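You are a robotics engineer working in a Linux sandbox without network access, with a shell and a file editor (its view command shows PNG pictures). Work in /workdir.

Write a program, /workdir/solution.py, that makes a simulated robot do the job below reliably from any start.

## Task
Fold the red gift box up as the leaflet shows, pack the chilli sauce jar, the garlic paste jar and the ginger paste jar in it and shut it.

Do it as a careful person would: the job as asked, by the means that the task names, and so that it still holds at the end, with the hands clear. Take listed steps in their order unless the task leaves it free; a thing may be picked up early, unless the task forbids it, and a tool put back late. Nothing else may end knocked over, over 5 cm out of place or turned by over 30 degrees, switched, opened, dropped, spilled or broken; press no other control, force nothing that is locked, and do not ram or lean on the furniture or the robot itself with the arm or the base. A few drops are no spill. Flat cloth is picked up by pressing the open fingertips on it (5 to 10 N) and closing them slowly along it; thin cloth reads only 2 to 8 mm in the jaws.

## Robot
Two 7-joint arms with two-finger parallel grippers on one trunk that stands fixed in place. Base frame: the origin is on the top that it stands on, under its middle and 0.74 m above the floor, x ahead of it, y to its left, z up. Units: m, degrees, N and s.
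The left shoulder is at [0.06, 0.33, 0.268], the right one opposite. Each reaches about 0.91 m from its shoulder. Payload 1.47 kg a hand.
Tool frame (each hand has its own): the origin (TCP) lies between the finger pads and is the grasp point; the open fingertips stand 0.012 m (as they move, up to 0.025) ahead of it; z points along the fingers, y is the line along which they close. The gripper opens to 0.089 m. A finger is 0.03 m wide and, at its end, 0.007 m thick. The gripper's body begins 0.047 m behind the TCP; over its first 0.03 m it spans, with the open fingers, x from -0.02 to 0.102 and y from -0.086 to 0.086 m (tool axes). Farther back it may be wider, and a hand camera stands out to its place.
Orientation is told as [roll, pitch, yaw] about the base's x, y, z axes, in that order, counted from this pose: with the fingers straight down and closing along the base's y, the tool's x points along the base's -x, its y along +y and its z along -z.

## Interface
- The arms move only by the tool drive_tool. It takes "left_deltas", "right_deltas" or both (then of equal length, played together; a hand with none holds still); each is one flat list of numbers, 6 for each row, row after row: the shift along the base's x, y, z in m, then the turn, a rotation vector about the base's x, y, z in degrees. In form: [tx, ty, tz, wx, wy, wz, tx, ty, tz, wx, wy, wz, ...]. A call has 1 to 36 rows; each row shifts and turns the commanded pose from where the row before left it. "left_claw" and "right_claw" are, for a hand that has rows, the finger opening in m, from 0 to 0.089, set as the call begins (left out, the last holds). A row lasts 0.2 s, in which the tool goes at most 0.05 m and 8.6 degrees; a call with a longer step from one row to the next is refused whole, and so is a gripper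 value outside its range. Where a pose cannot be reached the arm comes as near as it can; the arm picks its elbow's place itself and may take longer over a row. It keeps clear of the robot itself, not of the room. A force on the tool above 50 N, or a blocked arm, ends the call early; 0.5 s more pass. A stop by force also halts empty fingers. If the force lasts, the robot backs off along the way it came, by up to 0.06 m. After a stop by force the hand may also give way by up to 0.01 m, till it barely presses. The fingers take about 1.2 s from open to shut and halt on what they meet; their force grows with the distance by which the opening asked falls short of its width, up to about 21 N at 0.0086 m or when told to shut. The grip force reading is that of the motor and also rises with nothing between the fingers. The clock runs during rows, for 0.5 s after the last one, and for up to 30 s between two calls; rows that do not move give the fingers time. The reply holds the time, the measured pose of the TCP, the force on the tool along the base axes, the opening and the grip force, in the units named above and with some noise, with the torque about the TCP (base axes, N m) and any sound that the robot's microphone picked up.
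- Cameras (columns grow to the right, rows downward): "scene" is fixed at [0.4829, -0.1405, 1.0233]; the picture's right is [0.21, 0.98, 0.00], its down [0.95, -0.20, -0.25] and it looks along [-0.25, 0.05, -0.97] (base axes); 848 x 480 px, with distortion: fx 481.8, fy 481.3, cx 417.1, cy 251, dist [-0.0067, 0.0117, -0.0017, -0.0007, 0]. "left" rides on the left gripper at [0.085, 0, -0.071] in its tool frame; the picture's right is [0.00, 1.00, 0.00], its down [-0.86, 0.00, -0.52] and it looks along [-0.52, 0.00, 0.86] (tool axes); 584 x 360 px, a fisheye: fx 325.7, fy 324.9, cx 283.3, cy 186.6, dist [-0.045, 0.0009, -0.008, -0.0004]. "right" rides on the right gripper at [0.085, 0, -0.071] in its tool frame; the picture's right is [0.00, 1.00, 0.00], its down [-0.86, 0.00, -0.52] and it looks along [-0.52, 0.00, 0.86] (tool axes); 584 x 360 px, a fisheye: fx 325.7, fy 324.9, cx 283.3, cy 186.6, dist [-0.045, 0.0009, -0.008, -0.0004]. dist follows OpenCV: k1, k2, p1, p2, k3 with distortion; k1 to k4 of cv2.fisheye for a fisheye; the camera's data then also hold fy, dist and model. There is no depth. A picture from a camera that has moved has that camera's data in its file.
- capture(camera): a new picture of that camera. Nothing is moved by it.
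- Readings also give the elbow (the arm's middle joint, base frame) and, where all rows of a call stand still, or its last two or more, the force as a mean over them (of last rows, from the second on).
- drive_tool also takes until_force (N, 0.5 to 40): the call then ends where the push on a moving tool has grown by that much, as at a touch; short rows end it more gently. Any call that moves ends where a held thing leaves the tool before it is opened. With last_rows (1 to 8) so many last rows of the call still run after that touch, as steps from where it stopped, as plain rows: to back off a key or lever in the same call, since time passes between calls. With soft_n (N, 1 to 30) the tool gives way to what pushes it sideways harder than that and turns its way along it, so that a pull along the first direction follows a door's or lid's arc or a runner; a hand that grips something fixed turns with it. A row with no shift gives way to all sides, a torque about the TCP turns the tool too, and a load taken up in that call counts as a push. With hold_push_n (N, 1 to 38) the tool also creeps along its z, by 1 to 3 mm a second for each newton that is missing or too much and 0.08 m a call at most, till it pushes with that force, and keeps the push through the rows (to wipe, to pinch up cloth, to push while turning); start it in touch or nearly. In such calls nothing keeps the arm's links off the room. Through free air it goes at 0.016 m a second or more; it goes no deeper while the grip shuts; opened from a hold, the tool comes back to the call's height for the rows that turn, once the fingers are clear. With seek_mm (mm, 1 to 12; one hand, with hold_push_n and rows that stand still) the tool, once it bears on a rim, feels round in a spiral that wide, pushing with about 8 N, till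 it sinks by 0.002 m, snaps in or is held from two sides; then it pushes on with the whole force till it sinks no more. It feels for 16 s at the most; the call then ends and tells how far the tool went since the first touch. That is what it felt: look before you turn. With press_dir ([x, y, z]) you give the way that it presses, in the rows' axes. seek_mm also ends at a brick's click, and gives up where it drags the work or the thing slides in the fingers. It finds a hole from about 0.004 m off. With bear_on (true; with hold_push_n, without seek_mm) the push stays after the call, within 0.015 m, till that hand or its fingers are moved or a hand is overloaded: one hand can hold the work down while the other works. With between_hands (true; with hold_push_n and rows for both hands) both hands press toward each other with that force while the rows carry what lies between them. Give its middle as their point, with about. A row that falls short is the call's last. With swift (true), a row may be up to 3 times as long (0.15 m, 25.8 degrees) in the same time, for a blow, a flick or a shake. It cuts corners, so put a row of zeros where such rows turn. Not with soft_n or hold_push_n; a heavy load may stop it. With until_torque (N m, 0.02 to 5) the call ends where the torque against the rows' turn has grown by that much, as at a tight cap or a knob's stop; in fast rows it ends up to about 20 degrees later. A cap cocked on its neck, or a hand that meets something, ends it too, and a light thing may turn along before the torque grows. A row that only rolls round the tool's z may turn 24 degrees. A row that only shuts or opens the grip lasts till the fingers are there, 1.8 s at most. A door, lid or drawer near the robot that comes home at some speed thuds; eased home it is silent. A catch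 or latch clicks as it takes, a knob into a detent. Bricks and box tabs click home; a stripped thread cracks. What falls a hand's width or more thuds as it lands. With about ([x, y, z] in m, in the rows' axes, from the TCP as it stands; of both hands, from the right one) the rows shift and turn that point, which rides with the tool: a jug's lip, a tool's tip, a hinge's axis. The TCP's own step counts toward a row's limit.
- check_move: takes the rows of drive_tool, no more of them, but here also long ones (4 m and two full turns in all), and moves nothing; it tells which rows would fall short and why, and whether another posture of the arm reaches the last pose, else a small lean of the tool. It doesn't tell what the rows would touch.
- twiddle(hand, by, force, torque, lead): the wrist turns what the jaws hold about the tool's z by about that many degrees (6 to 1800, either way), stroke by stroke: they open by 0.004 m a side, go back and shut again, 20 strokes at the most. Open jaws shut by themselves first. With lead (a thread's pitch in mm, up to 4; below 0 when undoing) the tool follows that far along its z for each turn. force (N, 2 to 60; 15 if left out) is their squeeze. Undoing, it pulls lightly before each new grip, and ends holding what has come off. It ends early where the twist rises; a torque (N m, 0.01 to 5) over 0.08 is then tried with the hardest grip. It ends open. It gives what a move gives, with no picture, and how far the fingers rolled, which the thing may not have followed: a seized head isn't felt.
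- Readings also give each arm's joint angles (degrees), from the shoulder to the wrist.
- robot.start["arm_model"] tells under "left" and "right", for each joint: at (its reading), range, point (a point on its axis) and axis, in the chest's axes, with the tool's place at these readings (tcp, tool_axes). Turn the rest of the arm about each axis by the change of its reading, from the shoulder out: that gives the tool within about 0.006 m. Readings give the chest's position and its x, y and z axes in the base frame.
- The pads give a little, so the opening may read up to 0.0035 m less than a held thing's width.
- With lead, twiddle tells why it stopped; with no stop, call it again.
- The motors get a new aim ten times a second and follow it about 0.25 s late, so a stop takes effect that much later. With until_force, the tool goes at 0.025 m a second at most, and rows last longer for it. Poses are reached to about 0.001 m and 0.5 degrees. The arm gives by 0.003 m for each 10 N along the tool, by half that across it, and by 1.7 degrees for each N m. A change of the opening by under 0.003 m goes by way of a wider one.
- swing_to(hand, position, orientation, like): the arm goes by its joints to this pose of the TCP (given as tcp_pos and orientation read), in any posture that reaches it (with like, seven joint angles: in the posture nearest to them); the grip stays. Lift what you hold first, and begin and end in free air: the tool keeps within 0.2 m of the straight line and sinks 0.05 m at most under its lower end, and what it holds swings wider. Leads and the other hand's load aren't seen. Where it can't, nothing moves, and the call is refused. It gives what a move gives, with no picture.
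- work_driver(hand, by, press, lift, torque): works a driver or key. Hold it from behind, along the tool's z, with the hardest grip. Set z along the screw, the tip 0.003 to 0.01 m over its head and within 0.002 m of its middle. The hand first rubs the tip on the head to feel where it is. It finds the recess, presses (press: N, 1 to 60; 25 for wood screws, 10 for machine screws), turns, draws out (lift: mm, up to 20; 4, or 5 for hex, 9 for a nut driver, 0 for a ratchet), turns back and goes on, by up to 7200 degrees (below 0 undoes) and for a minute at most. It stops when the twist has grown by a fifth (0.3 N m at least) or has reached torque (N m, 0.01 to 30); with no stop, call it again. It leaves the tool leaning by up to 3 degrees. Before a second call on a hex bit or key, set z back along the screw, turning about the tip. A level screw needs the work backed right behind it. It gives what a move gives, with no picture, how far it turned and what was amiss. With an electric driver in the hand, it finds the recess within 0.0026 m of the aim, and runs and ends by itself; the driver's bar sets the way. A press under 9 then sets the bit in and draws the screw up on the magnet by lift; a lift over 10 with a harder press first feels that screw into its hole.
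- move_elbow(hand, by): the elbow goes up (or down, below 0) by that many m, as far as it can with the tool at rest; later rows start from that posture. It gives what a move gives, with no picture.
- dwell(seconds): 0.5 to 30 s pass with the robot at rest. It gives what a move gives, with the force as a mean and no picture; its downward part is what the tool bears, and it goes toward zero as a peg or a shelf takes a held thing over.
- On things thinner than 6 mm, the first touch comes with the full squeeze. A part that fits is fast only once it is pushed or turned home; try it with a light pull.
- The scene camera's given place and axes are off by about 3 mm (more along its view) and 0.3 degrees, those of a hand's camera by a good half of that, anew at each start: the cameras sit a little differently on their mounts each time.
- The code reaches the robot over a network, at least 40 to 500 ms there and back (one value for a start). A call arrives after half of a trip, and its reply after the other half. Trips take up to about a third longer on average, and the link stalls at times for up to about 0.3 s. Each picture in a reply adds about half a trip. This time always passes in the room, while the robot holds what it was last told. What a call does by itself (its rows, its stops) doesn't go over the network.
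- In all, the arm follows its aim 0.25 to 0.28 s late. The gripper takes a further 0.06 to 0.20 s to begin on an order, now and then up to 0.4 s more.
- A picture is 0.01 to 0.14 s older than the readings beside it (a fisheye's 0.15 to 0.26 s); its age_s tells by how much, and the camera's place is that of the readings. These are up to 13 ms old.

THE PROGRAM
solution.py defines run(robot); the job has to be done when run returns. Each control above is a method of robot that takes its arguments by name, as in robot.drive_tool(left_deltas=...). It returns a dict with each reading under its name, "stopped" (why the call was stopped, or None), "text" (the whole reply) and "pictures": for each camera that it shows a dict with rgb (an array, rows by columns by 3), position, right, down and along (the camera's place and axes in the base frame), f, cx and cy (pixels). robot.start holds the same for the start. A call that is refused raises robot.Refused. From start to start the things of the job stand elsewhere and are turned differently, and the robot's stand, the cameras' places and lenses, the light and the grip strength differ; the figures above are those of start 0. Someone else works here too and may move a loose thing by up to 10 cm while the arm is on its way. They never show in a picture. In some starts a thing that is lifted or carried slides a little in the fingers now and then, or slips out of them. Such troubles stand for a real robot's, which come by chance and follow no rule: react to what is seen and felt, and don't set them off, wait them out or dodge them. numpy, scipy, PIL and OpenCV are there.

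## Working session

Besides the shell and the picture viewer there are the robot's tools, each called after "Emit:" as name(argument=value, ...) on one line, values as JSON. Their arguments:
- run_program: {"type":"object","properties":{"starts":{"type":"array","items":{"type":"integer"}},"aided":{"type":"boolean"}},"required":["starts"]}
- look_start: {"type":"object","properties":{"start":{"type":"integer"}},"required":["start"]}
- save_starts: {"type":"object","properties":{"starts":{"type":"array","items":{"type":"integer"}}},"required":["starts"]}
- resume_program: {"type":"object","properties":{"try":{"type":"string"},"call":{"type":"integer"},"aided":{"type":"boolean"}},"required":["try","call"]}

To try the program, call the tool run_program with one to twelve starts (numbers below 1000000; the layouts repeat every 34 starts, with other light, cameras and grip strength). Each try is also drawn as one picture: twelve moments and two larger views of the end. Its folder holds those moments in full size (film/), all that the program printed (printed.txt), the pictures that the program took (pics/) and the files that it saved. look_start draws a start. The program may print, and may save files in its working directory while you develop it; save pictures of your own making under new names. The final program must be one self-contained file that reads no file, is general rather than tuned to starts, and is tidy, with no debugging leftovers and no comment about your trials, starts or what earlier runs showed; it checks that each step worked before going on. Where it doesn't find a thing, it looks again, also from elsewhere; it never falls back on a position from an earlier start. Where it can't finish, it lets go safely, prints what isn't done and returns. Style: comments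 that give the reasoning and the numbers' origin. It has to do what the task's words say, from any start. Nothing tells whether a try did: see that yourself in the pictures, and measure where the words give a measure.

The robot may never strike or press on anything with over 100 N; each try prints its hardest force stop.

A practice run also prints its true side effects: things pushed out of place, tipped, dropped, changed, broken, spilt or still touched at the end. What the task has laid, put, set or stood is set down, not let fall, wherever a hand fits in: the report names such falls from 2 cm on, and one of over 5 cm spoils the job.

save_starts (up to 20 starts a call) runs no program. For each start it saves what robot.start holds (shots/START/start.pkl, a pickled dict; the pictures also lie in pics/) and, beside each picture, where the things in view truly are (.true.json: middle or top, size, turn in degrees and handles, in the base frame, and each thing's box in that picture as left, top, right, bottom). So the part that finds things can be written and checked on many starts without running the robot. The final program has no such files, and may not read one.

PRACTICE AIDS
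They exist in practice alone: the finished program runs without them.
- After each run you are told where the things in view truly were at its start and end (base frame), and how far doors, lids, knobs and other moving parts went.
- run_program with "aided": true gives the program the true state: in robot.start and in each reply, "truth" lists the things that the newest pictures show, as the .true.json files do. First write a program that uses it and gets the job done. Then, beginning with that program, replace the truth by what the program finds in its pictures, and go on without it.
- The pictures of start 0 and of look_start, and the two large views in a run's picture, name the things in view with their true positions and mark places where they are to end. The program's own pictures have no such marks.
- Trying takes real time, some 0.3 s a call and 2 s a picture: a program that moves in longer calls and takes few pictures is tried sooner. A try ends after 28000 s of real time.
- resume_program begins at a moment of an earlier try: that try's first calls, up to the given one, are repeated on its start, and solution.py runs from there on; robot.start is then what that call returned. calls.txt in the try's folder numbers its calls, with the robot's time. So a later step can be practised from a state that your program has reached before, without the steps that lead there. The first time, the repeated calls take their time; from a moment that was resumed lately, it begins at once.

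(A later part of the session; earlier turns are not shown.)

```bash
cd /workdir && cat src/b_arms.py src/d_bench.py src/g_job.py w/dev.py w/data.py w/vt.py
```

```text
# ------------------------------------------------------------------------------------------------
# The arms
# ------------------------------------------------------------------------------------------------

FINGERS_DOWN = np.diag([-1.0, 1.0, -1.0])  # the tool's axes at orientation [0, 0, 0]
MAX_ROWS = 36


def as_rows(steps):
    return [float(x) for step in steps for x in (*step[:3] / 1000, *step[3:])]


class Arms:
    """Moves by poses instead of by rows, and keeps the latest readings."""

    def __init__(self, robot):
        self.robot = robot
        self.reading = robot.start
        self.clicks = 0
        # Rows count from the commanded pose, which under load is not the measured one.
        self.aim = {hand: self.pose(hand) for hand in SIGN}

    def note(self, reply):
        self.reading = reply
        self.clicks += sum(line.count("click") for line in reply["text"].splitlines()
                           if line.startswith("heard"))

    def pose(self, hand):
        turn = Rotation.from_euler("xyz", self.reading[hand + "_orientation"], degrees=True)
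        return Pose(1000 * np.array(self.reading[hand + "_tcp_pos"]), turn.as_matrix() @ FINGERS_DOWN)

    def force(self, hand):
        return np.array(self.reading.get(hand + "_mean force", self.reading[hand + "_wrist_force"]))

    def width(self, hand):
        return 1000 * self.reading[hand + "_width"]

    def go(self, hand, *poses, jaws=None, **options):
        """Move one hand through poses; see move()."""
        return self.move({hand: list(poses) or [self.aim[hand]]},
                         jaws={} if jaws is None else {hand: jaws}, **options)

    def move(self, paths, jaws=None, step=30, hold=0, touch=None, carrying=False):
        """Move the hands together through their poses, `step` mm a row at most.

        `hold` still rows follow, for the fingers or for a steady force reading. With `touch` the
        move ends where the push has grown by that much; returns whether it ran to its end.
        """
        legs = max(map(len, paths.values()))
        paths = {hand: path + path[-1:] * (legs - len(path)) for hand, path in paths.items()}
        rows, leg_of_row = self.cut_into_rows(paths, step, hold)
        options = {hand + "_claw": float(width) / 1000 for hand, width in (jaws or {}).items()}
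        if touch:
            options["until_force"] = touch
        for first in range(0, len(leg_of_row), MAX_ROWS):
            deltas = {hand + "_deltas": as_rows(rows[hand][first:first + MAX_ROWS]) for hand in paths}
            self.note(self.robot.drive_tool(**deltas, **options))
            stopped = self.reading["stopped"]
            if not stopped:
                continue
            # A stop sets the aims of both hands to where they are, so a pin has to be put back.
            pins = {hand: [aim] for hand, aim in self.aim.items()
                    if hand not in paths and length(aim.place - self.pose(hand).place) > 3}
            self.aim = {hand: self.pose(hand) for hand in SIGN}
            if "held thing" in stopped and not carrying:
                if pins:
                    self.move(pins, step=2)
                # Card that brushes both fingers and leaves them counts as a held thing, too.
                row = first + int(stopped.split("row ")[1].split()[0].strip(",.:;")) - 1
                leg = leg_of_row[min(row, len(leg_of_row) - 1)]
                return self.move({hand: path[leg:] for hand, path in paths.items()},
                                 jaws, step, hold, touch)
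            if touch and "held thing" not in stopped:
                return False
            raise Trouble(stopped)
        for hand, path in paths.items():
            self.aim[hand] = path[-1]
            # The arm and its fingers give by up to 0.7 mm for each newton.
            miss = length(self.pose(hand).place - path[-1].place) - 0.7 * length(self.force(hand))
            if miss > 8:
                self.aim[hand] = self.pose(hand)
                raise Trouble(f"the {hand} hand fell {miss:.0f} mm short")
        return True

    def cut_into_rows(self, paths, step, hold):
        rows, leg_of_row = {hand: [] for hand in paths}, []
        for leg in range(max(map(len, paths.values()))):
            steps = {hand: (path[leg - 1] if leg else self.aim[hand]).step_to(path[leg])
                     for hand, path in paths.items()}
            count = int(np.ceil(max(max(length(s[:3]) / step, length(s[3:]) / 7, 0.5)
                                    for s in steps.values()) - 1e-6))
            for hand in paths:
                rows[hand] += [steps[hand] / count] * count
            leg_of_row += [leg] * count
        for hand in paths:
            rows[hand] += [np.zeros(6)] * hold
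        return rows, leg_of_row + leg_of_row[-1:] * hold

    def settle(self):
        """With both hands in free air, mend any offset that a stop has left in their aims."""
        wanted = {hand: [aim] for hand, aim in self.aim.items()
                  if length(aim.place - self.pose(hand).place) > 2.5}
        if wanted:
            self.aim.update({hand: self.pose(hand) for hand in wanted})
            self.move(wanted, hold=2)

    def swing(self, hand, pose):
        """Go by the joints, into a posture with the elbow up and the last joint near its middle."""
        orientation = Rotation.from_matrix(pose.axes @ FINGERS_DOWN).as_euler("xyz", degrees=True)
        self.note(self.robot.swing_to(hand=hand, position=(pose.place / 1000).tolist(),
                                      orientation=orientation.tolist(), like=[30, 0, 0, 110, 0, 70, 0]))
        self.aim[hand] = self.pose(hand) if self.reading["stopped"] else pose

    def can_follow(self, hand, poses):
        """Whether the arm gets through these poses without meeting its limits or the robot."""
        steps = [a.step_to(b) for a, b in zip([self.aim[hand]] + poses, poses)]
        try:
            verdict = self.robot.check_move(**{hand + "_deltas": as_rows(steps)})
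        except self.robot.Refused:
            return False
        return "fall short" not in verdict["text"]

    def press(self, hand, wanted):
        """Build up a push on the card by small steps, till the force on the tool is `wanted`.

        Card slides on the table once the sideways force passes 0.4 of the downward one, so the
        sideways part is kept in proportion all the way. The arm gives by 0.1 to 0.5 mm for each
        newton, depending on its posture, so the gain adapts.
        """
        gain, missing = 0.17, 0.0
        for _ in range(18):
            force = self.force(hand)
            error = wanted - force
            if length(error[:2]) < 0.15 * wanted[2] and -0.35 < error[2] / wanted[2] < 0.1:
                break
            if missing * error[2] < -20:
                gain = max(0.05, gain / 2)
            elif missing * error[2] > 0 and abs(missing - error[2]) < 4:
                gain = min(0.35, gain * 1.3)
            missing = error[2]
            error[:2] = wanted[:2] * min(1, force[2] / wanted[2]) - force[:2]
            error[2] = np.clip(error[2], -7, 7 if length(error[:2]) < 2 + 0.2 * force[2] else 1)
            self.go(hand, self.aim[hand].shifted(-gain * error * [0.6, 0.6, 1]), step=2, hold=2)
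        if self.force(hand)[2] < 0.6 * wanted[2]:
            raise Trouble("the card could not be held down")

    def pinch(self, hand, least, most, what):
        self.go(hand, jaws=0, hold=6)
        if not least < self.width(hand) < most:
            raise Trouble(f"the {what} is not in the jaws")


# ------------------------------------------------------------------------------------------------
# What all steps share
# ------------------------------------------------------------------------------------------------

WRIST = 247  # from the TCP back to the wrist


class Stance(NamedTuple):
    """A hand with level jaws; its camera lies towards `azimuth`, and its wrist leans that way."""
    x: float
    y: float
    z: float
    azimuth: float
    tilt: float

    @property
    def pose(self):
        way = heading(self.azimuth)
        return Pose(vec(self.x, self.y, self.z), tool_axes(way * sin(self.tilt) + UP * cos(self.tilt), way))

    def at(self, z):
        return self._replace(z=z)

    def polar(self, hand):
        """The wrist's distance and bearing from the shoulder, height, twist of the hand, tilt."""
        wrist = vec(self.x, self.y) + WRIST * sin(self.tilt) * heading(self.azimuth)[:2] - SHOULDER[hand]
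        bearing = np.degrees(np.arctan2(wrist[1], wrist[0]))
        return vec(length(wrist), bearing, self.z, wrap(self.azimuth - bearing), self.tilt)


def orbit(hand, first, last):
    """A way round the shoulder. A straight one could fold the arm up or wind up its last joint."""
    first, last = first.polar(hand), last.polar(hand)
    stances = []
    for radius, bearing, z, twist, tilt in between(first, last, 1 + int(max(abs(last - first) / [90, 18, 90, 45, 20]))):
        x, y = SHOULDER[hand] + (radius * heading(bearing) - WRIST * sin(tilt) * heading(bearing + twist))[:2]
        stances.append(Stance(x, y, z, bearing + twist, tilt))
    return stances


def watching(hand):
    """In front of the box and clear of it, with all of it in the hand's camera."""
    return Stance(385, 150 * SIGN[hand], 255, 10 * SIGN[hand], 15)


def aside(hand):
    """Out of the other hand's way, and looking at the table on the hand's own side."""
    return Stance(385, 315 * SIGN[hand], 255, 10 * SIGN[hand], 15)


class Bench:
    """The arms, the cameras and what is known about the things."""

    def __init__(self, robot):
        self.arms = Arms(robot)
        self.eyes = Eyes(robot, self.arms)
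        self.box = None
        self.views = []
        self.latched = set()  # the sides whose tabs have clicked

    def stand_back(self):
        self.arms.move({hand: [watching(hand).pose] for hand in SIGN}, hold=2)
        self.arms.settle()

    def look(self, unsure=()):
        """Bring the box's place up to date, and the folds named as unsure."""
        self.views = self.eyes.look()
        return self.eyes.locate(self.box, self.views, unsure)

    def watch(self, unsure=()):
        self.stand_back()
        if not self.look(unsure):
            self.search_for_box()

    def search_for_box(self):
        views = self.views + self.look_around()
        if not self.eyes.find_box(self.box, views):
            raise Unfinished("the box is not to be seen")

    def look_around(self):
        """Pictures of the whole table: from either side, and from above with the hand turned."""
        self.arms.move({hand: [aside(hand).pose] for hand in SIGN}, hold=2)
        views = self.eyes.look()
        for hand, sign in SIGN.items():
            across = Stance(290, 30 * sign, 300, -120 * sign, -8)
            self.arms.go(hand, *[stance.pose for stance in orbit(hand, aside(hand), across)], hold=2)
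            views += self.eyes.look([hand])
            self.arms.go(hand, *[stance.pose for stance in orbit(hand, across, aside(hand))])
        self.stand_back()
        return views

    def check_box_is_still_there(self):
        """A last look from close by, as someone may have moved the box while the hand was coming."""
        if self.eyes.has_moved(self.box, self.eyes.look()):
            raise Trouble("the box has been moved")

    def get_clear(self):
        """Let go of the card and draw both hands back along their fingers."""
        for hand in SIGN:
            pose = self.arms.pose(hand)
            if pose.place[2] > 200 and pose.place[0] > 300:
                continue
            width = self.arms.width(hand)
            try:
                self.arms.go(hand, self.arms.aim[hand].drawn_back(2), jaws=max(width, 28) if width > 1 else 0, hold=4)
                self.arms.go(hand, pose.drawn_back(90), step=10)
                place, axes = self.arms.aim[hand]
                self.arms.go(hand, Pose(vec(place[0], place[1], max(place[2], 170)), axes), step=20)
            except Trouble as trouble:
                print(f"while getting clear: {trouble}")


# ------------------------------------------------------------------------------------------------
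# The job
# ------------------------------------------------------------------------------------------------

class Step(NamedTuple):
    what: str
    act: callable
    done: callable
    unsure: tuple = ()  # the folds that are measured afresh afterwards
    with_jars: bool = False
    tries: int = 4


class Job(Folding, Packing):
    def steps(self):
        def folded(least, *names):
            return lambda: all(self.box.folds[name] >= least for name in names)

        def ears(side, end):
            names = ("back ear" + end, "front ear" + end)
            return Step("fold the ears in", lambda: self.fold_ears(side), folded(EAR_IN, *names), names)

        def side_wall(side):
            return Step("roll a side wall in", lambda: self.fold_side(side), lambda: side in self.latched)

        return [
            Step("clear the table", self.set_a_jar_aside, lambda: not self.awkward_jars(), (), True, 7),
            Step("raise the front wall", self.raise_front_wall, folded(FRONT_UP, "front"), ("front",), tries=5),
            Step("raise the back wall", self.raise_back_wall, folded(30, "back"), ("back", "front")),
            Step("crease the back wall", self.overfold_back_wall, folded(68, "back"), ("back",)),
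            Step("crease the front wall", self.overfold_front_wall, folded(70, "front"), ("front",)),
            ears(-1, "+"), ears(1, "-"), side_wall(-1), side_wall(1),
            Step("pack the jars", self.pack_a_jar, lambda: len(self.packed) == 3, (), True, 10),
            Step("crease the tuck flap", self.crease_tuck_flap, folded(45, "flap"), ("flap",)),
            Step("shut the lid", self.shut_lid, folded(86, "lid"), ("lid",)),
        ]

    def survey(self):
        """Find the blank and the jars. The flat blank also serves to calibrate the cameras."""
        for hand in SIGN:
            self.arms.swing(hand, aside(hand).pose)
        self.box = Box((0, 0), 0)
        self.stand_back()
        self.views = self.eyes.look()
        views = self.views + self.look_around()
        if not self.eyes.find_box(self.box, views):
            raise Unfinished("the blank is not to be seen")
        self.eyes.calibrate(self.box, views)
        self.note_jars(self.eyes.find_jars(views, self.box))

    def carry_out(self, step):
        """Act and look, till the step is seen to be done."""
        if step.with_jars and (self.latched or len(self.jars) < 3):
            self.find_jars()
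        for _ in range(step.tries):
            if step.done():
                return
            try:
                step.act()
            except (Trouble, self.arms.robot.Refused) as trouble:
                print(f"{step.what}: {trouble}")
                self.get_clear()
            if step.with_jars:
                self.find_jars()
            else:
                self.watch(step.unsure)
        if not step.done():
            raise Unfinished("it did not work in several tries")


def run(robot):
    job = Job(robot)
    to_do = job.steps()
    try:
        job.survey()
        while to_do:
            job.carry_out(to_do[0])
            to_do.pop(0)
    except (Unfinished, Trouble, robot.Refused) as reason:
        job.get_clear()
        print(f"Stopped: {reason}. Not done: {'; '.join(step.what for step in to_do)}.")
        return
    print("The box is folded, packed with the three jars and shut.")

# ======================= development harness (never part of the final file) =======================
import pickle, base64, json, zlib, copy, time as _time
TN={'front wall':'front','back wall':'back','lid':'lid','tuck flap':'flap'}
for _s,_e in (('left','-'),('right','+')):
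    for _a,_b in (('front ear','front ear'),('back ear','back ear'),('lid wing','wing'),('outer wall','outer'),('wall top','ridge'),('inner wall','inner')): TN[_s+' '+_a]=_b+_e
class Spy:
    def __init__(s,r): s.r=r; s.start=r.start; s.Refused=r.Refused; s.truth={}; s.fresh={}; s.shots=[]; s.t=0; s.n=0; s.fmax=0; s.ymax=0
    def __getattr__(s,k):
        def f(**kw):
            o=getattr(s.r,k)(**kw); s.n+=1
            if 'time_s' in o: s.t=o['time_s']
            if 'left_elbow' in o: s.ymax=max(s.ymax,o['left_elbow'][1]); s.last=o
            if k=='capture':
                t={x['name'].replace('red gift box ',''):x for x in o.get('truth') or []}; s.truth.update(t); s.fresh.update(t)
                s.shots.append((kw['camera'],int(o['pictures'][kw['camera']]['rgb'].sum())))
            elif k!='check_move':
                s.fresh={}
                import sys; fr=sys._getframe(1); names=[]
                while fr and len(names)<3:
                    if fr.f_code.co_name not in ('move','go','note','<lambda>','carry_out','run','move_both'): names.append(fr.f_code.co_name)
                    fr=fr.f_back
                with open('trace.txt','a') as tf: tf.write(f"{s.n} {s.t:.0f} {'<'.join(names[:2])} "+' '.join(h[0].upper()+('*' if h+'_deltas' in kw else ' ')+','.join(f'{x*1000:.0f}' for x in o[h+'_tcp_pos'])+' F'+','.join(f'{x:.0f}' for x in o.get(h+'_mean force',o[h+'_wrist_force']))+f" w{o[h+'_width']*1000:.1f}" for h in SIGN)+f" ey{o['left_elbow'][1]*1000:.0f},{o['right_elbow'][1]*1000:.0f} {(o['stopped'] or '')[:60]} |{o['left_joint angles']}{o['right_joint angles']}\n")
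                if o.get('stopped') and 'until_force' not in kw and 'held thing' not in o['stopped']: print('  STOP',s.t,o['stopped'][:90])
                for l in o['text'].split('\n'):
                    if l.startswith('heard'): print('  **',l,s.t)
            return o
        return f
def true_box(t):
    if 'red gift box' not in t: return None
    loc={'left outer wall':(-98.3,0),'right outer wall':(98.3,0),'front wall':(0,-56.5),'back wall':(0,56.5)}
    A=[(0,0)]; W=[t['red gift box']['centre'][:2]]
    for k in loc:
        if k in t: A.append(loc[k]); W.append(t[k]['pivot'][:2])
    A=np.array(A,float)@[1,1j]; W=np.array(W)@[1000,1000j]
    a=np.angle(((W-W.mean())*np.conj(A-A.mean())).sum()+8000*np.exp(1j*np.radians(t['red gift box']['yaw'])))
    c=(W-A*np.exp(1j*a)).mean(); return vec(c.real,c.imag,0),float(np.degrees(a))
def true_folds(t): return {TN[k]:x['now'] for k,x in t.items() if k in TN and 'now' in x}
def short(f): return ' '.join(f"{''.join(w[0] for w in k.rstrip('+-').split())+k[-1]*(k[-1] in '+-') if k!='flap' else 'tf'}={v:.0f}" for k,v in sorted(f.items()) if abs(v)>1.5)
def install(job,spy):
    E=job.eyes; look0=E.look; recs=[]
    def look(*a,**k):
        n=len(spy.shots); v=look0(*a,**k)
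        with open('looks.pkl','ab') as f: pickle.dump(dict(t=spy.t,tag=getattr(job,'tag',''),shots=spy.shots[n:],truth=dict(spy.fresh),reading={k:x for k,x in job.arms.reading.items() if k not in ('pictures','text','truth')},folds=dict(job.box.folds) if job.box else None,box=(job.box.centre,job.box.yaw) if job.box else None),f)
        return v
    E.look=look
    if USE_TRUTH:
        def locate(box,views,unsure=()):
            tb=true_box(spy.fresh) or true_box(spy.truth); box.centre,box.yaw=tb; box.folds.update(true_folds(spy.fresh))
            if 'lid' not in spy.fresh and box.folds['wing-']>80 and 'lid' in unsure: box.folds['lid']=90
            return True
        E.locate=locate; E.find_box=lambda box,views:locate(box,views); E.calibrate=lambda *a:None
        E.has_moved=lambda box,views:bool(true_box(spy.fresh)) and length(true_box(spy.fresh)[0]-box.centre)>8
        def find_jars(views,box,near=None):
            J=[vec(*x['centre'][:2])*1000 for k,x in spy.truth.items() if k.endswith('jar')]
            return J if near is None else sorted(J,key=lambda j:length(j-near))[:1]
        E.find_jars=find_jars
def report(job,spy,tag):
    b=job.box; tb=true_box(spy.fresh); tf=true_folds(spy.fresh)
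    err='' if not tb else ' err %.1f %.1f %.2f'%(*(b.centre-tb[0])[:2],b.yaw-tb[1])
    est={k:b.folds[k] for k in b.folds if not tf or (k in tf and abs(tf[k]-b.folds[k])>4)}
    print(f"[{spy.t:.0f}s] {tag}: box {b.centre[0]:.0f},{b.centre[1]:.0f},{b.yaw:.0f}{'' if USE_TRUTH else err} {short(tf)}{' | est '+short(est) if est and not USE_TRUTH else ''} ey{spy.ymax:.2f}",flush=True); spy.ymax=0
def mark(job,spy,name):
    job.arms.note(spy.dwell(seconds=0.5))
    st={k:v for k,v in job.__dict__.items() if k not in ('arms','eyes','views','box')}
    ey={k:v for k,v in job.eyes.__dict__.items() if k not in ('robot','arms') and not callable(v)}
    blob=base64.b64encode(zlib.compress(pickle.dumps((st,job.box.__dict__,ey,{h:tuple(p) for h,p in job.arms.aim.items()},spy.truth,spy.start['arm_model'])))).decode()
    with open('marks.txt','a') as f: f.write(json.dumps([name,spy.t,blob])+'\n')
def run(robot):
    spy=Spy(robot); first=0
    if RESUME:
        st,bx,ey,aim,spy.truth,spy.start['arm_model']=pickle.loads(zlib.decompress(base64.b64decode(RESUME[2])))
    job=Job(spy); install(job,spy); steps=job.steps()
    if RESUME:
        job.__dict__.update(st); job.box=Box((0,0),0); job.box.__dict__.update(bx); job.eyes.__dict__.update(ey); job.arms.aim={h:Pose(*p) for h,p in aim.items()}; first=int(RESUME[0])
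    else:
        job.tag='survey'; job.survey(); report(job,spy,'survey'); print('jars',np.round(job.jars).astype(int).tolist())
    if 'HOOK' in globals(): HOOK(job,spy)
    try:
        for i in range(first,min(LAST+1,len(steps))):
            job.tag=str(i); mark(job,spy,str(i)); job.carry_out(steps[i]); report(job,spy,f'{i} {steps[i].what}')
            if steps[i].with_jars: print('  jars',np.round(job.jars).astype(int).tolist(),np.round(job.packed).astype(int).tolist())
    except (Unfinished,Trouble,robot.Refused) as e:
        report(job,spy,f'FAILED at {i}: {e}'); job.get_clear()
    print('calls',spy.n,'cpu',round(_time.process_time()))
import pickle,glob,json,os,sys,numpy as np,cv2
sys.path.insert(0,'/workdir/w')
from cam import load
def looks(run):
    d=glob.glob(f'/workdir/runs/{run}*')[0]; cache=d+'/index.pkl'
    out=[]
    with open(d+'/looks.pkl','rb') as f:
        while 1:
            try: out.append(pickle.load(f))
            except EOFError: break
    if not os.path.exists(cache):
        pickle.dump({(p[:-4].split('_')[-1],int(cv2.imread(p).sum())):p[:-4] for p in glob.glob(d+'/pics/*.png')},open(cache,'wb'))
    idx=pickle.load(open(cache,'rb'))
    for l in out: l['files']=[(c,idx.get((c,s))) for c,s in l['shots']]
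    return out
def code():
    g={}; exec(''.join(open(f).read() for f in sorted(glob.glob('/workdir/src/*.py')))+open('/workdir/w/dev.py').read(),g); return g
def sheet(ims,cols,path='/workdir/w/v.png'):
    h=max(i.shape[0] for i in ims); w=max(i.shape[1] for i in ims)
    ims=[cv2.copyMakeBorder(i,0,h-i.shape[0],0,w-i.shape[1],cv2.BORDER_CONSTANT) for i in ims]
    while len(ims)%cols: ims.append(ims[0]*0)
    cv2.imwrite(path,np.vstack([np.hstack(ims[i:i+cols]) for i in range(0,len(ims),cols)])[:,:,::-1])
# offline vision test on recorded looks: vt.py RUN [draw indexes]
import sys,time; sys.path.insert(0,'/workdir/w')
from data import *
g=code(); globals().update({k:v for k,v in g.items() if not k.startswith('__')})
class FakeRobot:
    def __init__(s): s.start=pickle.load(open('/workdir/shots/0/start.pkl','rb'))
    def capture(s,camera): return {'pictures':{camera:load(dict(s.l['files'])[camera])}}
def setup():
    r=FakeRobot(); arms=Arms(r); return r,arms,Eyes(r,arms)
def views_of(l,r,arms,E):
    r.l=l; arms.reading=l['reading']; return E.look([c for c,f in l['files']])
def draw(box,v):
    im=v.picture['rgb'].copy(); im[v.usable<.5]//=2; im=cv2.resize(im,None,fx=1.5,fy=1.5)
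    _,P,S=Card(box.centre,box.yaw,box.folds).edges(v)
    if len(P):
        o,s=v.find_edges(P,S,3)
        for p,a,b in zip(v.project(P),o,s): cv2.circle(im,tuple(np.round((p+.5)*1.5*8-4).astype(int)),12,(0,255,0) if b>.5 and abs(a)<2 else (0,80,255),-1,cv2.LINE_AA,3)
    return im
UNS={'1':('front',),'2':('back','front'),'3':('back',),'4':('front',),'5':('back ear-','front ear-'),'6':('back ear+','front ear+'),'10':('flap',),'11':('lid',)}
if __name__=='__main__':
    r,arms,E=setup(); ims=[]; rng=np.random.default_rng(0); show=[a for a in sys.argv[2:]]; T={}
    for run in sys.argv[1].split(','):
        L=looks(run); S=[l for l in L if l['tag']=='survey']
        if S:
            V=sum((views_of(l,r,arms,E) for l in S),[]); [T.update(l['truth']) for l in S]; c,yaw=true_box(T)
            box=Box((0,0),0); t=time.time(); ok=E.find_box(box,V); print('find',ok,(box.centre-c).round(1)[:2],round(box.yaw-yaw,2),E.count,round(E.share,2),f'{time.time()-t:.1f}s')
            E.calibrate(box,V); print('calib',(box.centre-c).round(1)[:2],round(box.yaw-yaw,2),{k:m.round(1).tolist() for k,m in E.mounts.items()})
        for i,l in enumerate(L):
            T.update(l['truth'])
            if l['tag']=='survey' or len(l['files'])<2 or not true_box(l['truth']): continue
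            V=views_of(l,r,arms,E); c,yaw=true_box(l['truth']); tf=true_folds(l['truth']); watch=min(arms.pose(h).place[2] for h in SIGN)>240
            box=Box(c+np.r_[rng.normal(0,3,2),0],yaw+rng.normal(0,1.5)); box.folds.update(l['folds']); uns=UNS.get(l['tag'],()) if watch else ()
            t=time.time()
            if not watch:
                b0=Box(c,yaw); b0.folds.update(l['folds']); b1=Box(c+rng.normal(0,1,3)*[30,30,0],yaw+rng.normal(0,5)); b1.folds.update(l['folds']); mv=f"moved {E.has_moved(b0,V):d}{E.has_moved(b1,V):d}({length(b1.centre-c):.0f})"
            ok=E.locate(box,V,uns)
            print(run[:3],i,l['tag'],'W' if watch else mv,ok,(box.centre-c).round(1)[:2],round(box.yaw-yaw,1),E.count,round(E.share,2),' '.join(f"{k}={box.folds[k]:.0f}/{tf.get(k,np.nan):.0f}" for k in box.folds if k in uns or abs(box.folds[k]-tf.get(k,np.nan))>4),f'{time.time()-t:.1f}s')
            if f'{run[:3]}:{i}' in show: ims+=[draw(box,v) for v in V[:2]]
    if ims: sheet(ims,2)
```

```bash
cd /workdir && sed -n 1,300p src/e_folding.py
```

```text
# ------------------------------------------------------------------------------------------------
# Folding
# ------------------------------------------------------------------------------------------------
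# The box is worked on at x = 245 to 280, where both arms are at ease and its middle stays over a
# table that ends 300 ahead of the robot. Its lid points at the robot: yaw 90.

BACK_WALL_X = 345  # far enough out that the flat lid is clear of the robot's post
OVERFOLD_X = 282
PACKING_PLACE = (255, 0), 90
FRONT_UP = 48  # from this angle on, open jaws get round the front wall from above
EAR_IN = 70  # from this angle on, the rising side wall pushes an ear the rest of its way


def ear_place(side):
    """The worker's side is turned forward, so that its hand can lean out behind the back ear."""
    return (265, 30 * side), 90 + 25 * side


def side_place(side):
    return (248, 20 * side), 90 + 12 * side


class Folding(Bench):
    """The leaflet's steps. Each begins and ends with both hands clear of the box."""

    def pin(self, hand, u, v, axes, force, z=3.0, held=False):
        """Hold the flat card down with shut fingers."""
        z += finger_depth(axes, UP)
        self.arms.go(hand, self.box.put((u, v, z + 9), axes), jaws=0, hold=2)
        if not held:
            self.check_box_is_still_there()
        self.arms.go(hand, self.box.put((u, v, z - 2), axes), step=3, hold=2)
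        self.arms.press(hand, self.box.way(force))

    def unpin(self, hand, height):
        """Ease the push off first, so that the card is not flicked away."""
        pose = Pose(self.arms.pose(hand).place, self.arms.aim[hand].axes)
        self.arms.go(hand, pose.shifted(4 * UP), pose.drawn_back(height))

    def pin_floor(self, hand):
        # Leaning forward keeps the wrist off the raised lid.
        box, axes = self.box, self.box.lean(5, -15)
        self.arms.go(hand, box.put((62, -30, 130), axes), box.put((62, 0, 90), axes), jaws=0)
        self.pin(hand, 62, 20, axes, (0, 0, 22), z=7)

    def take_hold(self, hand, above, grip, what, thickness, jaws=44):
        """Come down over an upright wall with open jaws and shut them on it."""
        self.arms.go(hand, *above, jaws=jaws, hold=2)
        self.check_box_is_still_there()
        if not self.arms.go(hand, grip, step=15, touch=10):
            raise Trouble(f"a finger landed on the {what}")
        self.arms.pinch(hand, thickness - 2, thickness + 4, what)

    def slide_box(self, hand, centre, yaw):
        """The hand that holds the box slides it over the table."""
        box, pose = self.box, self.arms.aim[hand]
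        shift, turn = vec(*centre, 0) - box.centre, wrap(yaw - box.yaw)
        count = int(max(2, abs(turn) / 4))
        self.arms.go(hand, *[pose.turned(UP * turn * t, box.centre).shifted(shift * t)
                             for t in between(0, 1, count)], step=12, hold=1)
        box.centre, box.yaw = vec(*centre, 0), yaw

    # --- front and back wall ---------------------------------------------------------------------

    def raise_front_wall(self):
        """No finger gets under the flat card, so the wall is first lifted by friction on its cut edge."""
        box, arms = self.box, self.arms
        # The hand on whose side the blank lies works at its front; the other reaches over and pins it.
        worker, helper = box.face(1 if box.centre[1] < 30 else -1)
        pinning = box.lean(8, 5, camera=180)
        arms.move({worker: [box.put((-90, -160, 120), box.lean(0, 0))],
                   helper: [box.put((12, 28, 70), pinning)]}, jaws={worker: 0, helper: 0})
        # The pin leans against the push to come, and stands in line with it.
        self.pin(helper, 12, 28, pinning, (0, 6, 30))
        if box.folds["front"] < 13:
            self.lift_front_edge(worker, max(box.folds["front"], 0))

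        def finger(v, z, lean):
            return box.put((-35, v, z), box.lean(0, -lean), FAR_EDGE)

        # On from below to 105 degrees, from where the wall springs back to 56 and can be gripped.
        arms.go(worker, finger(-140, 50, 8), finger(-135, 6, 8), step=15)
        arms.go(worker, finger(-121, 6, 8), finger(-112, 19, 10), finger(-98, 33, 12), finger(-75, 45, 12),
                finger(-41, 48, 22), step=7, hold=2)
        arms.go(worker, finger(-115, 60, 12), step=15)
        self.unpin(helper, 90)
        box.folds["front"] = 56

    def lift_front_edge(self, hand, start):
        # The crease needs up to 4.5 N at the edge; at a friction of 0.5, a push of 13 N carries that.
        box, arms, push = self.box, self.arms, 13.0

        def outward(angle):
            return vec(0, -cos(angle), sin(angle))

        def finger(angle, squeeze, z):
            # At u = 17 the finger is beside the wall's thumb notch.
            place = vec(17, -WALL_HINGE, z - WALL * sin(start)) + (WALL - squeeze) * outward(angle)
            return box.put(place, box.lean(0, 0), FAR_EDGE)

        def height():
            return box.place_of(arms.pose(hand), FAR_EDGE)[2]

        squeeze = -9.0
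        arms.go(hand, finger(start, squeeze, 25))
        arms.go(hand, finger(start, squeeze, 2), step=10, hold=2)
        z, felt = np.clip(2 - height(), -2, 2), 0.0
        for _ in range(16):
            squeeze += min(4 if squeeze < -3 else 2.5, max(0.8, (push - felt) / 3))
            arms.go(hand, finger(start, squeeze, z), hold=2)
            force = box.axes.T @ arms.force(hand)
            felt = -force[1] - 0.5 * max(force[2], 0)  # less what may be friction on the table
            if felt > push - 1.5 and height() < 1.3:
                break
            # The fingertip rises as it is loaded, and would ride over the 3 mm edge.
            if height() > 0.6:
                z -= 0.7 * height()
            elif force[2] > 2.5:
                z += 0.2 * force[2]
        for angle in start + vec(11, 22, 33, 42):
            arms.go(hand, *[finger(angle - 11 + a, squeeze, z) for a in between(0, 11, 3)], hold=2)
            felt = arms.force(hand) @ box.way(outward(angle))
            if felt < 3:
                if angle < 40:
                    raise Trouble("the finger slipped off the front wall's edge")
                break
            squeeze += 0.3 * (push - felt)
        arms.go(hand, finger(angle, -22, z), step=10)

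    def front_wall_grip(self, wall, floor=0.0, above=0.0):
        """Fingertips 25 up the front wall, which stands at `wall` while the floor is lifted."""
        wall += max(0, floor - 40) / 4
        hinge = vec(-45, WALL_HINGE * (1 - 2 * cos(floor)), HALF_CARD + 2 * WALL_HINGE * sin(floor))
        return self.box.put(hinge + (25 + above) * vec(0, -cos(wall), sin(wall)),
                            self.box.lean(0, wall - 90, camera=0))

    def raise_back_wall(self):
        """The back wall's crease is broken the other way round: it is pinned and the floor lifted."""
        box, arms = self.box, self.arms
        if box.folds["front"] < FRONT_UP:
            self.raise_front_wall()
            self.watch(["front"])
        # The right hand is the worker: behind the lid an elbow swings far out, and the left has no room.
        worker, helper = box.face(1)
        wall = 68  # between the sprung wall's angle and upright
        arms.go(helper, Stance(330, 290, 240, -60, 0).pose, jaws=0)
        self.take_hold(worker, [self.front_wall_grip(wall, above=90), self.front_wall_grip(wall, above=55)],
                       self.front_wall_grip(wall), "front wall", 3)
        self.slide_box(worker, (BACK_WALL_X, 40), 90)
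        pinning = box.lean(0, 17, camera=180)
        arms.go(helper, box.put((20, 106, 60), pinning))
        self.pin(helper, 20, 106, pinning, (0, 0, 18), held=True)
        arms.go(worker, *[self.front_wall_grip(wall, floor) for floor in between(0, 88, 15)], step=12, hold=2)
        arms.go(worker, *[self.front_wall_grip(wall, floor) for floor in between(88, 46, 7)], step=12, hold=2)
        self.unpin(helper, 40)
        arms.go(helper, Pose(vec(300, 250, 220), box.lean(0, 0)))
        box.folds["back"] = 46
        arms.go(worker, *[self.front_wall_grip(wall, floor) for floor in between(46, 0, 6)], step=12)
        self.slide_box(worker, (OVERFOLD_X, 40), 90)
        # The leaning lid nearly tips the blank over backwards, so it is pinned before it is let go.
        self.pin_side_flap(helper, held=True)
        arms.go(worker, jaws=40, hold=3)
        arms.go(worker, self.front_wall_grip(wall, above=70))
        self.push_back_wall_over(worker)
        self.unpin(helper, 110)

    def pin_side_flap(self, hand, held=False):
        axes = self.box.lean(5, -5)
        self.arms.go(hand, self.box.put((208, 30, 60), axes), jaws=0)
        self.pin(hand, 208, 30, axes, (0, 0, 25), held=held)

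    def overfold_back_wall(self):
        worker, helper = self.box.face(1)
        self.pin_side_flap(helper)
        self.push_back_wall_over(worker)
        self.unpin(helper, 110)

    def push_back_wall_over(self, hand):
        """Push on the lid's wing while the wall is steep, then slide down onto the wall itself."""
        box, arms, axes = self.box, self.arms, self.box.lean(-4, 0)

        def behind_wing(angle, reach, u=-132, by=(0, 0, 0)):
            return box.put(on_wall(1, angle, u, reach) + by, axes, NEAR_EDGE)

        def on_back(angle, gap):
            return box.put(on_wall(1, angle, -40, 54, gap), box.lean(0, 5, camera=0))

        arms.go(hand, box.put((-150, -40, 200), axes), box.put((-215, 60, 200), axes),
                box.put((-190, 170, 190), axes), jaws=0)
        arms.go(hand, behind_wing(35, 156, by=(0, 12, 45)), behind_wing(35, 156, by=(0, 12, -22)), step=15)
        arms.go(hand, *[behind_wing(angle, 156, by=-UP * np.interp(angle, [35, 50, 90], [22, 18, 15]))
                        for angle in np.linspace(35, 90, 10)],
                *[behind_wing(angle, 141, np.interp(angle, [90, 130], [-132, -115]))
                  for angle in np.linspace(90, 140, 9)], step=15, hold=2)
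        way_in = [box.put(on_wall(1, 139, -80, 125, 6), box.lean(0, 0, camera=-45)),
                  box.put(on_wall(1, 138, -50, 90, 4), box.lean(0, 5, camera=0))]
        arms.go(hand, *way_in, on_back(137, 3), step=10, hold=2)
        self.crush(hand, lambda angle: on_back(angle, 2), TIP, 30)
        arms.go(hand, on_back(150, 3), *reversed(way_in),
                box.put(on_wall(1, 138, -120, 141, 3), axes, NEAR_EDGE), step=10)
        arms.go(hand, *[behind_wing(angle, 141) for angle in np.linspace(130, 70, 7)],
                behind_wing(70, 141, -185), box.put((-190, -100, 170), axes), step=15)
        box.folds.update({"back": 80, "back ear-": -10, "back ear+": -10})

    def crush(self, hand, pose_at, part, height):
        """Past 134 degrees a wall's ears bear on the side flaps. Push on to 150, told by the
        fingertip's height: the wall then stays at about 80, and the ears are not bent far back."""
        angle = 146
        for _ in range(8):
            self.arms.go(hand, pose_at(angle), step=3, hold=2)
            too_high = self.box.place_of(self.arms.pose(hand), part)[2] - height
            if too_high < 0.8 or length(self.arms.force(hand)) > 32:
                return
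            angle += np.clip(2 * too_high, 2, 9)

    def overfold_front_wall(self):
        box, arms = self.box, self.arms
        worker, helper = box.face(1)
        axes = box.lean(-8, -15)

        def on_front(angle):
            return box.put(on_wall(-1, angle, -62, 54), axes, FAR_EDGE)

        self.pin_floor(helper)
        arms.go(worker, box.put((-62, -140, 120), axes), box.put((-62, -140, 12), axes), jaws=0)
        arms.go(worker, box.put((-62, -108, 20), axes, FAR_EDGE), box.put((-62, -78, 42), axes, FAR_EDGE),
                *map(on_front, (100, 115, 130)), step=12, hold=2)
        self.crush(worker, on_front, FAR_EDGE, 29)
        arms.go(worker, *map(on_front, (150, 130, 110, 90, 70)), box.put((-62, -120, 100), axes), step=12)
        self.unpin(helper, 110)
        box.folds.update({"front": 80, "front ear-": -10, "front ear+": -10})

    # --- ears ------------------------------------------------------------------------------------

    def move_by_front_wall(self, centre, yaw):
        box, arms = self.box, self.arms
        hand, _ = box.face(1)
        via = box.put((-120, -90, 130), box.lean(0, -5, camera=-45))
        self.take_hold(hand, [via, self.front_wall_grip(86, above=70)], self.front_wall_grip(86), "front wall", 3)
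        self.slide_box(hand, centre, yaw)
        arms.go(hand, jaws=40, hold=3)
        arms.go(hand, self.front_wall_grip(86, above=80), box.put((-130, -90, 140), box.lean(0, -5)))

    def fold_ears(self, side):
        """Sweep the ears of one side flat against their walls, so that they stay at 90."""
        box = self.box
        centre, yaw = ear_place(side)
        if length(box.centre[:2] - centre) > 15 or abs(wrap(box.yaw - yaw)) > 5:
            self.move_by_front_wall(centre, yaw)
            self.watch()
        worker, helper = box.face(side)
        self.pin_floor(helper)
        # The back ear goes first, as the finger's way to it leads past the front ear's place.
        for end, name in ((1, box.near("back ear")), (-1, box.near("front ear"))):
            if box.folds[name] < EAR_IN:
                self.sweep_ear(worker, end)
                box.folds[name] = 92
        if worker == "right":
            self.set_back_wall_upright(worker)
        self.unpin(helper, 110)

    def ear_pose(self, end, angle):
        """A fingertip on the ear's outer face, leaning so that the hand clears walls and lid."""
        box = self.box
        if end > 0:
            axes = box.lean(-np.interp(angle, [45, 120, 165], [42, 22, 12]),
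                            -np.interp(angle, [30, 90, 130, 165], [0, 14, 18, 22]))
        else:
            axes = box.lean(-np.interp(angle, [0, 70, 110, 165], [10, 22, 22, 12]),
                            -np.interp(angle, [0, 60, 120], [12, 6, 0]))
        along, normal = vec(-cos(angle), -end * sin(angle), 0), vec(-sin(angle), end * cos(angle), 0)
        reach = np.interp(angle, [20, 70, 120, 160], [43, 37, 35, 49])
        return box.put(vec(-EAR_HINGE, end * WALL_HINGE, 14) + reach * along
                       + (HALF_CARD + finger_depth(axes, box.way(normal))) * normal, axes)

    def sweep_ear(self, hand, end):
        box, arms = self.box, self.arms
        start = self.ear_pose(end, 0).shifted(box.way((0, 33 * end, 0)))
        if end > 0:
            arms.go(hand, box.put((-200, -10, 100), start.axes), box.put((-200, 100, 70), start.axes), jaws=0)
            arms.go(hand, start.shifted(box.way((-30, 0, 20))), start, step=15)
        else:
            arms.go(hand, start.shifted(75 * UP), jaws=0)
            arms.go(hand, start, step=15)
        arms.go(hand, *[self.ear_pose(end, angle) for angle in np.linspace(0, 173, 14)], step=12, hold=2)
        arms.go(hand, *[self.ear_pose(end, angle) for angle in between(173, 80, 6)], step=12)
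        arms.go(hand, arms.aim[hand].shifted(box.way((-45, 0, 70))))

    def set_back_wall_upright(self, hand):
        """Under 84 degrees the back ear's top corner stands proud and jams the ridge over it."""
        box, arms, axes = self.box, self.arms, self.box.lean(-4, 0)

        def behind_wing(angle, u):
            return box.put(on_wall(1, angle, u, 141), axes, NEAR_EDGE)

        arms.go(hand, box.put((-190, 0, 170), axes), behind_wing(65, -190), behind_wing(65, -125), jaws=0)
        arms.go(hand, behind_wing(80, -125), behind_wing(98, -125), step=10, hold=2)
        arms.go(hand, behind_wing(76, -125), step=10)
        arms.go(hand, behind_wing(72, -190), box.put((-230, 0, 150), axes))
        box.folds["back"] = 84
```

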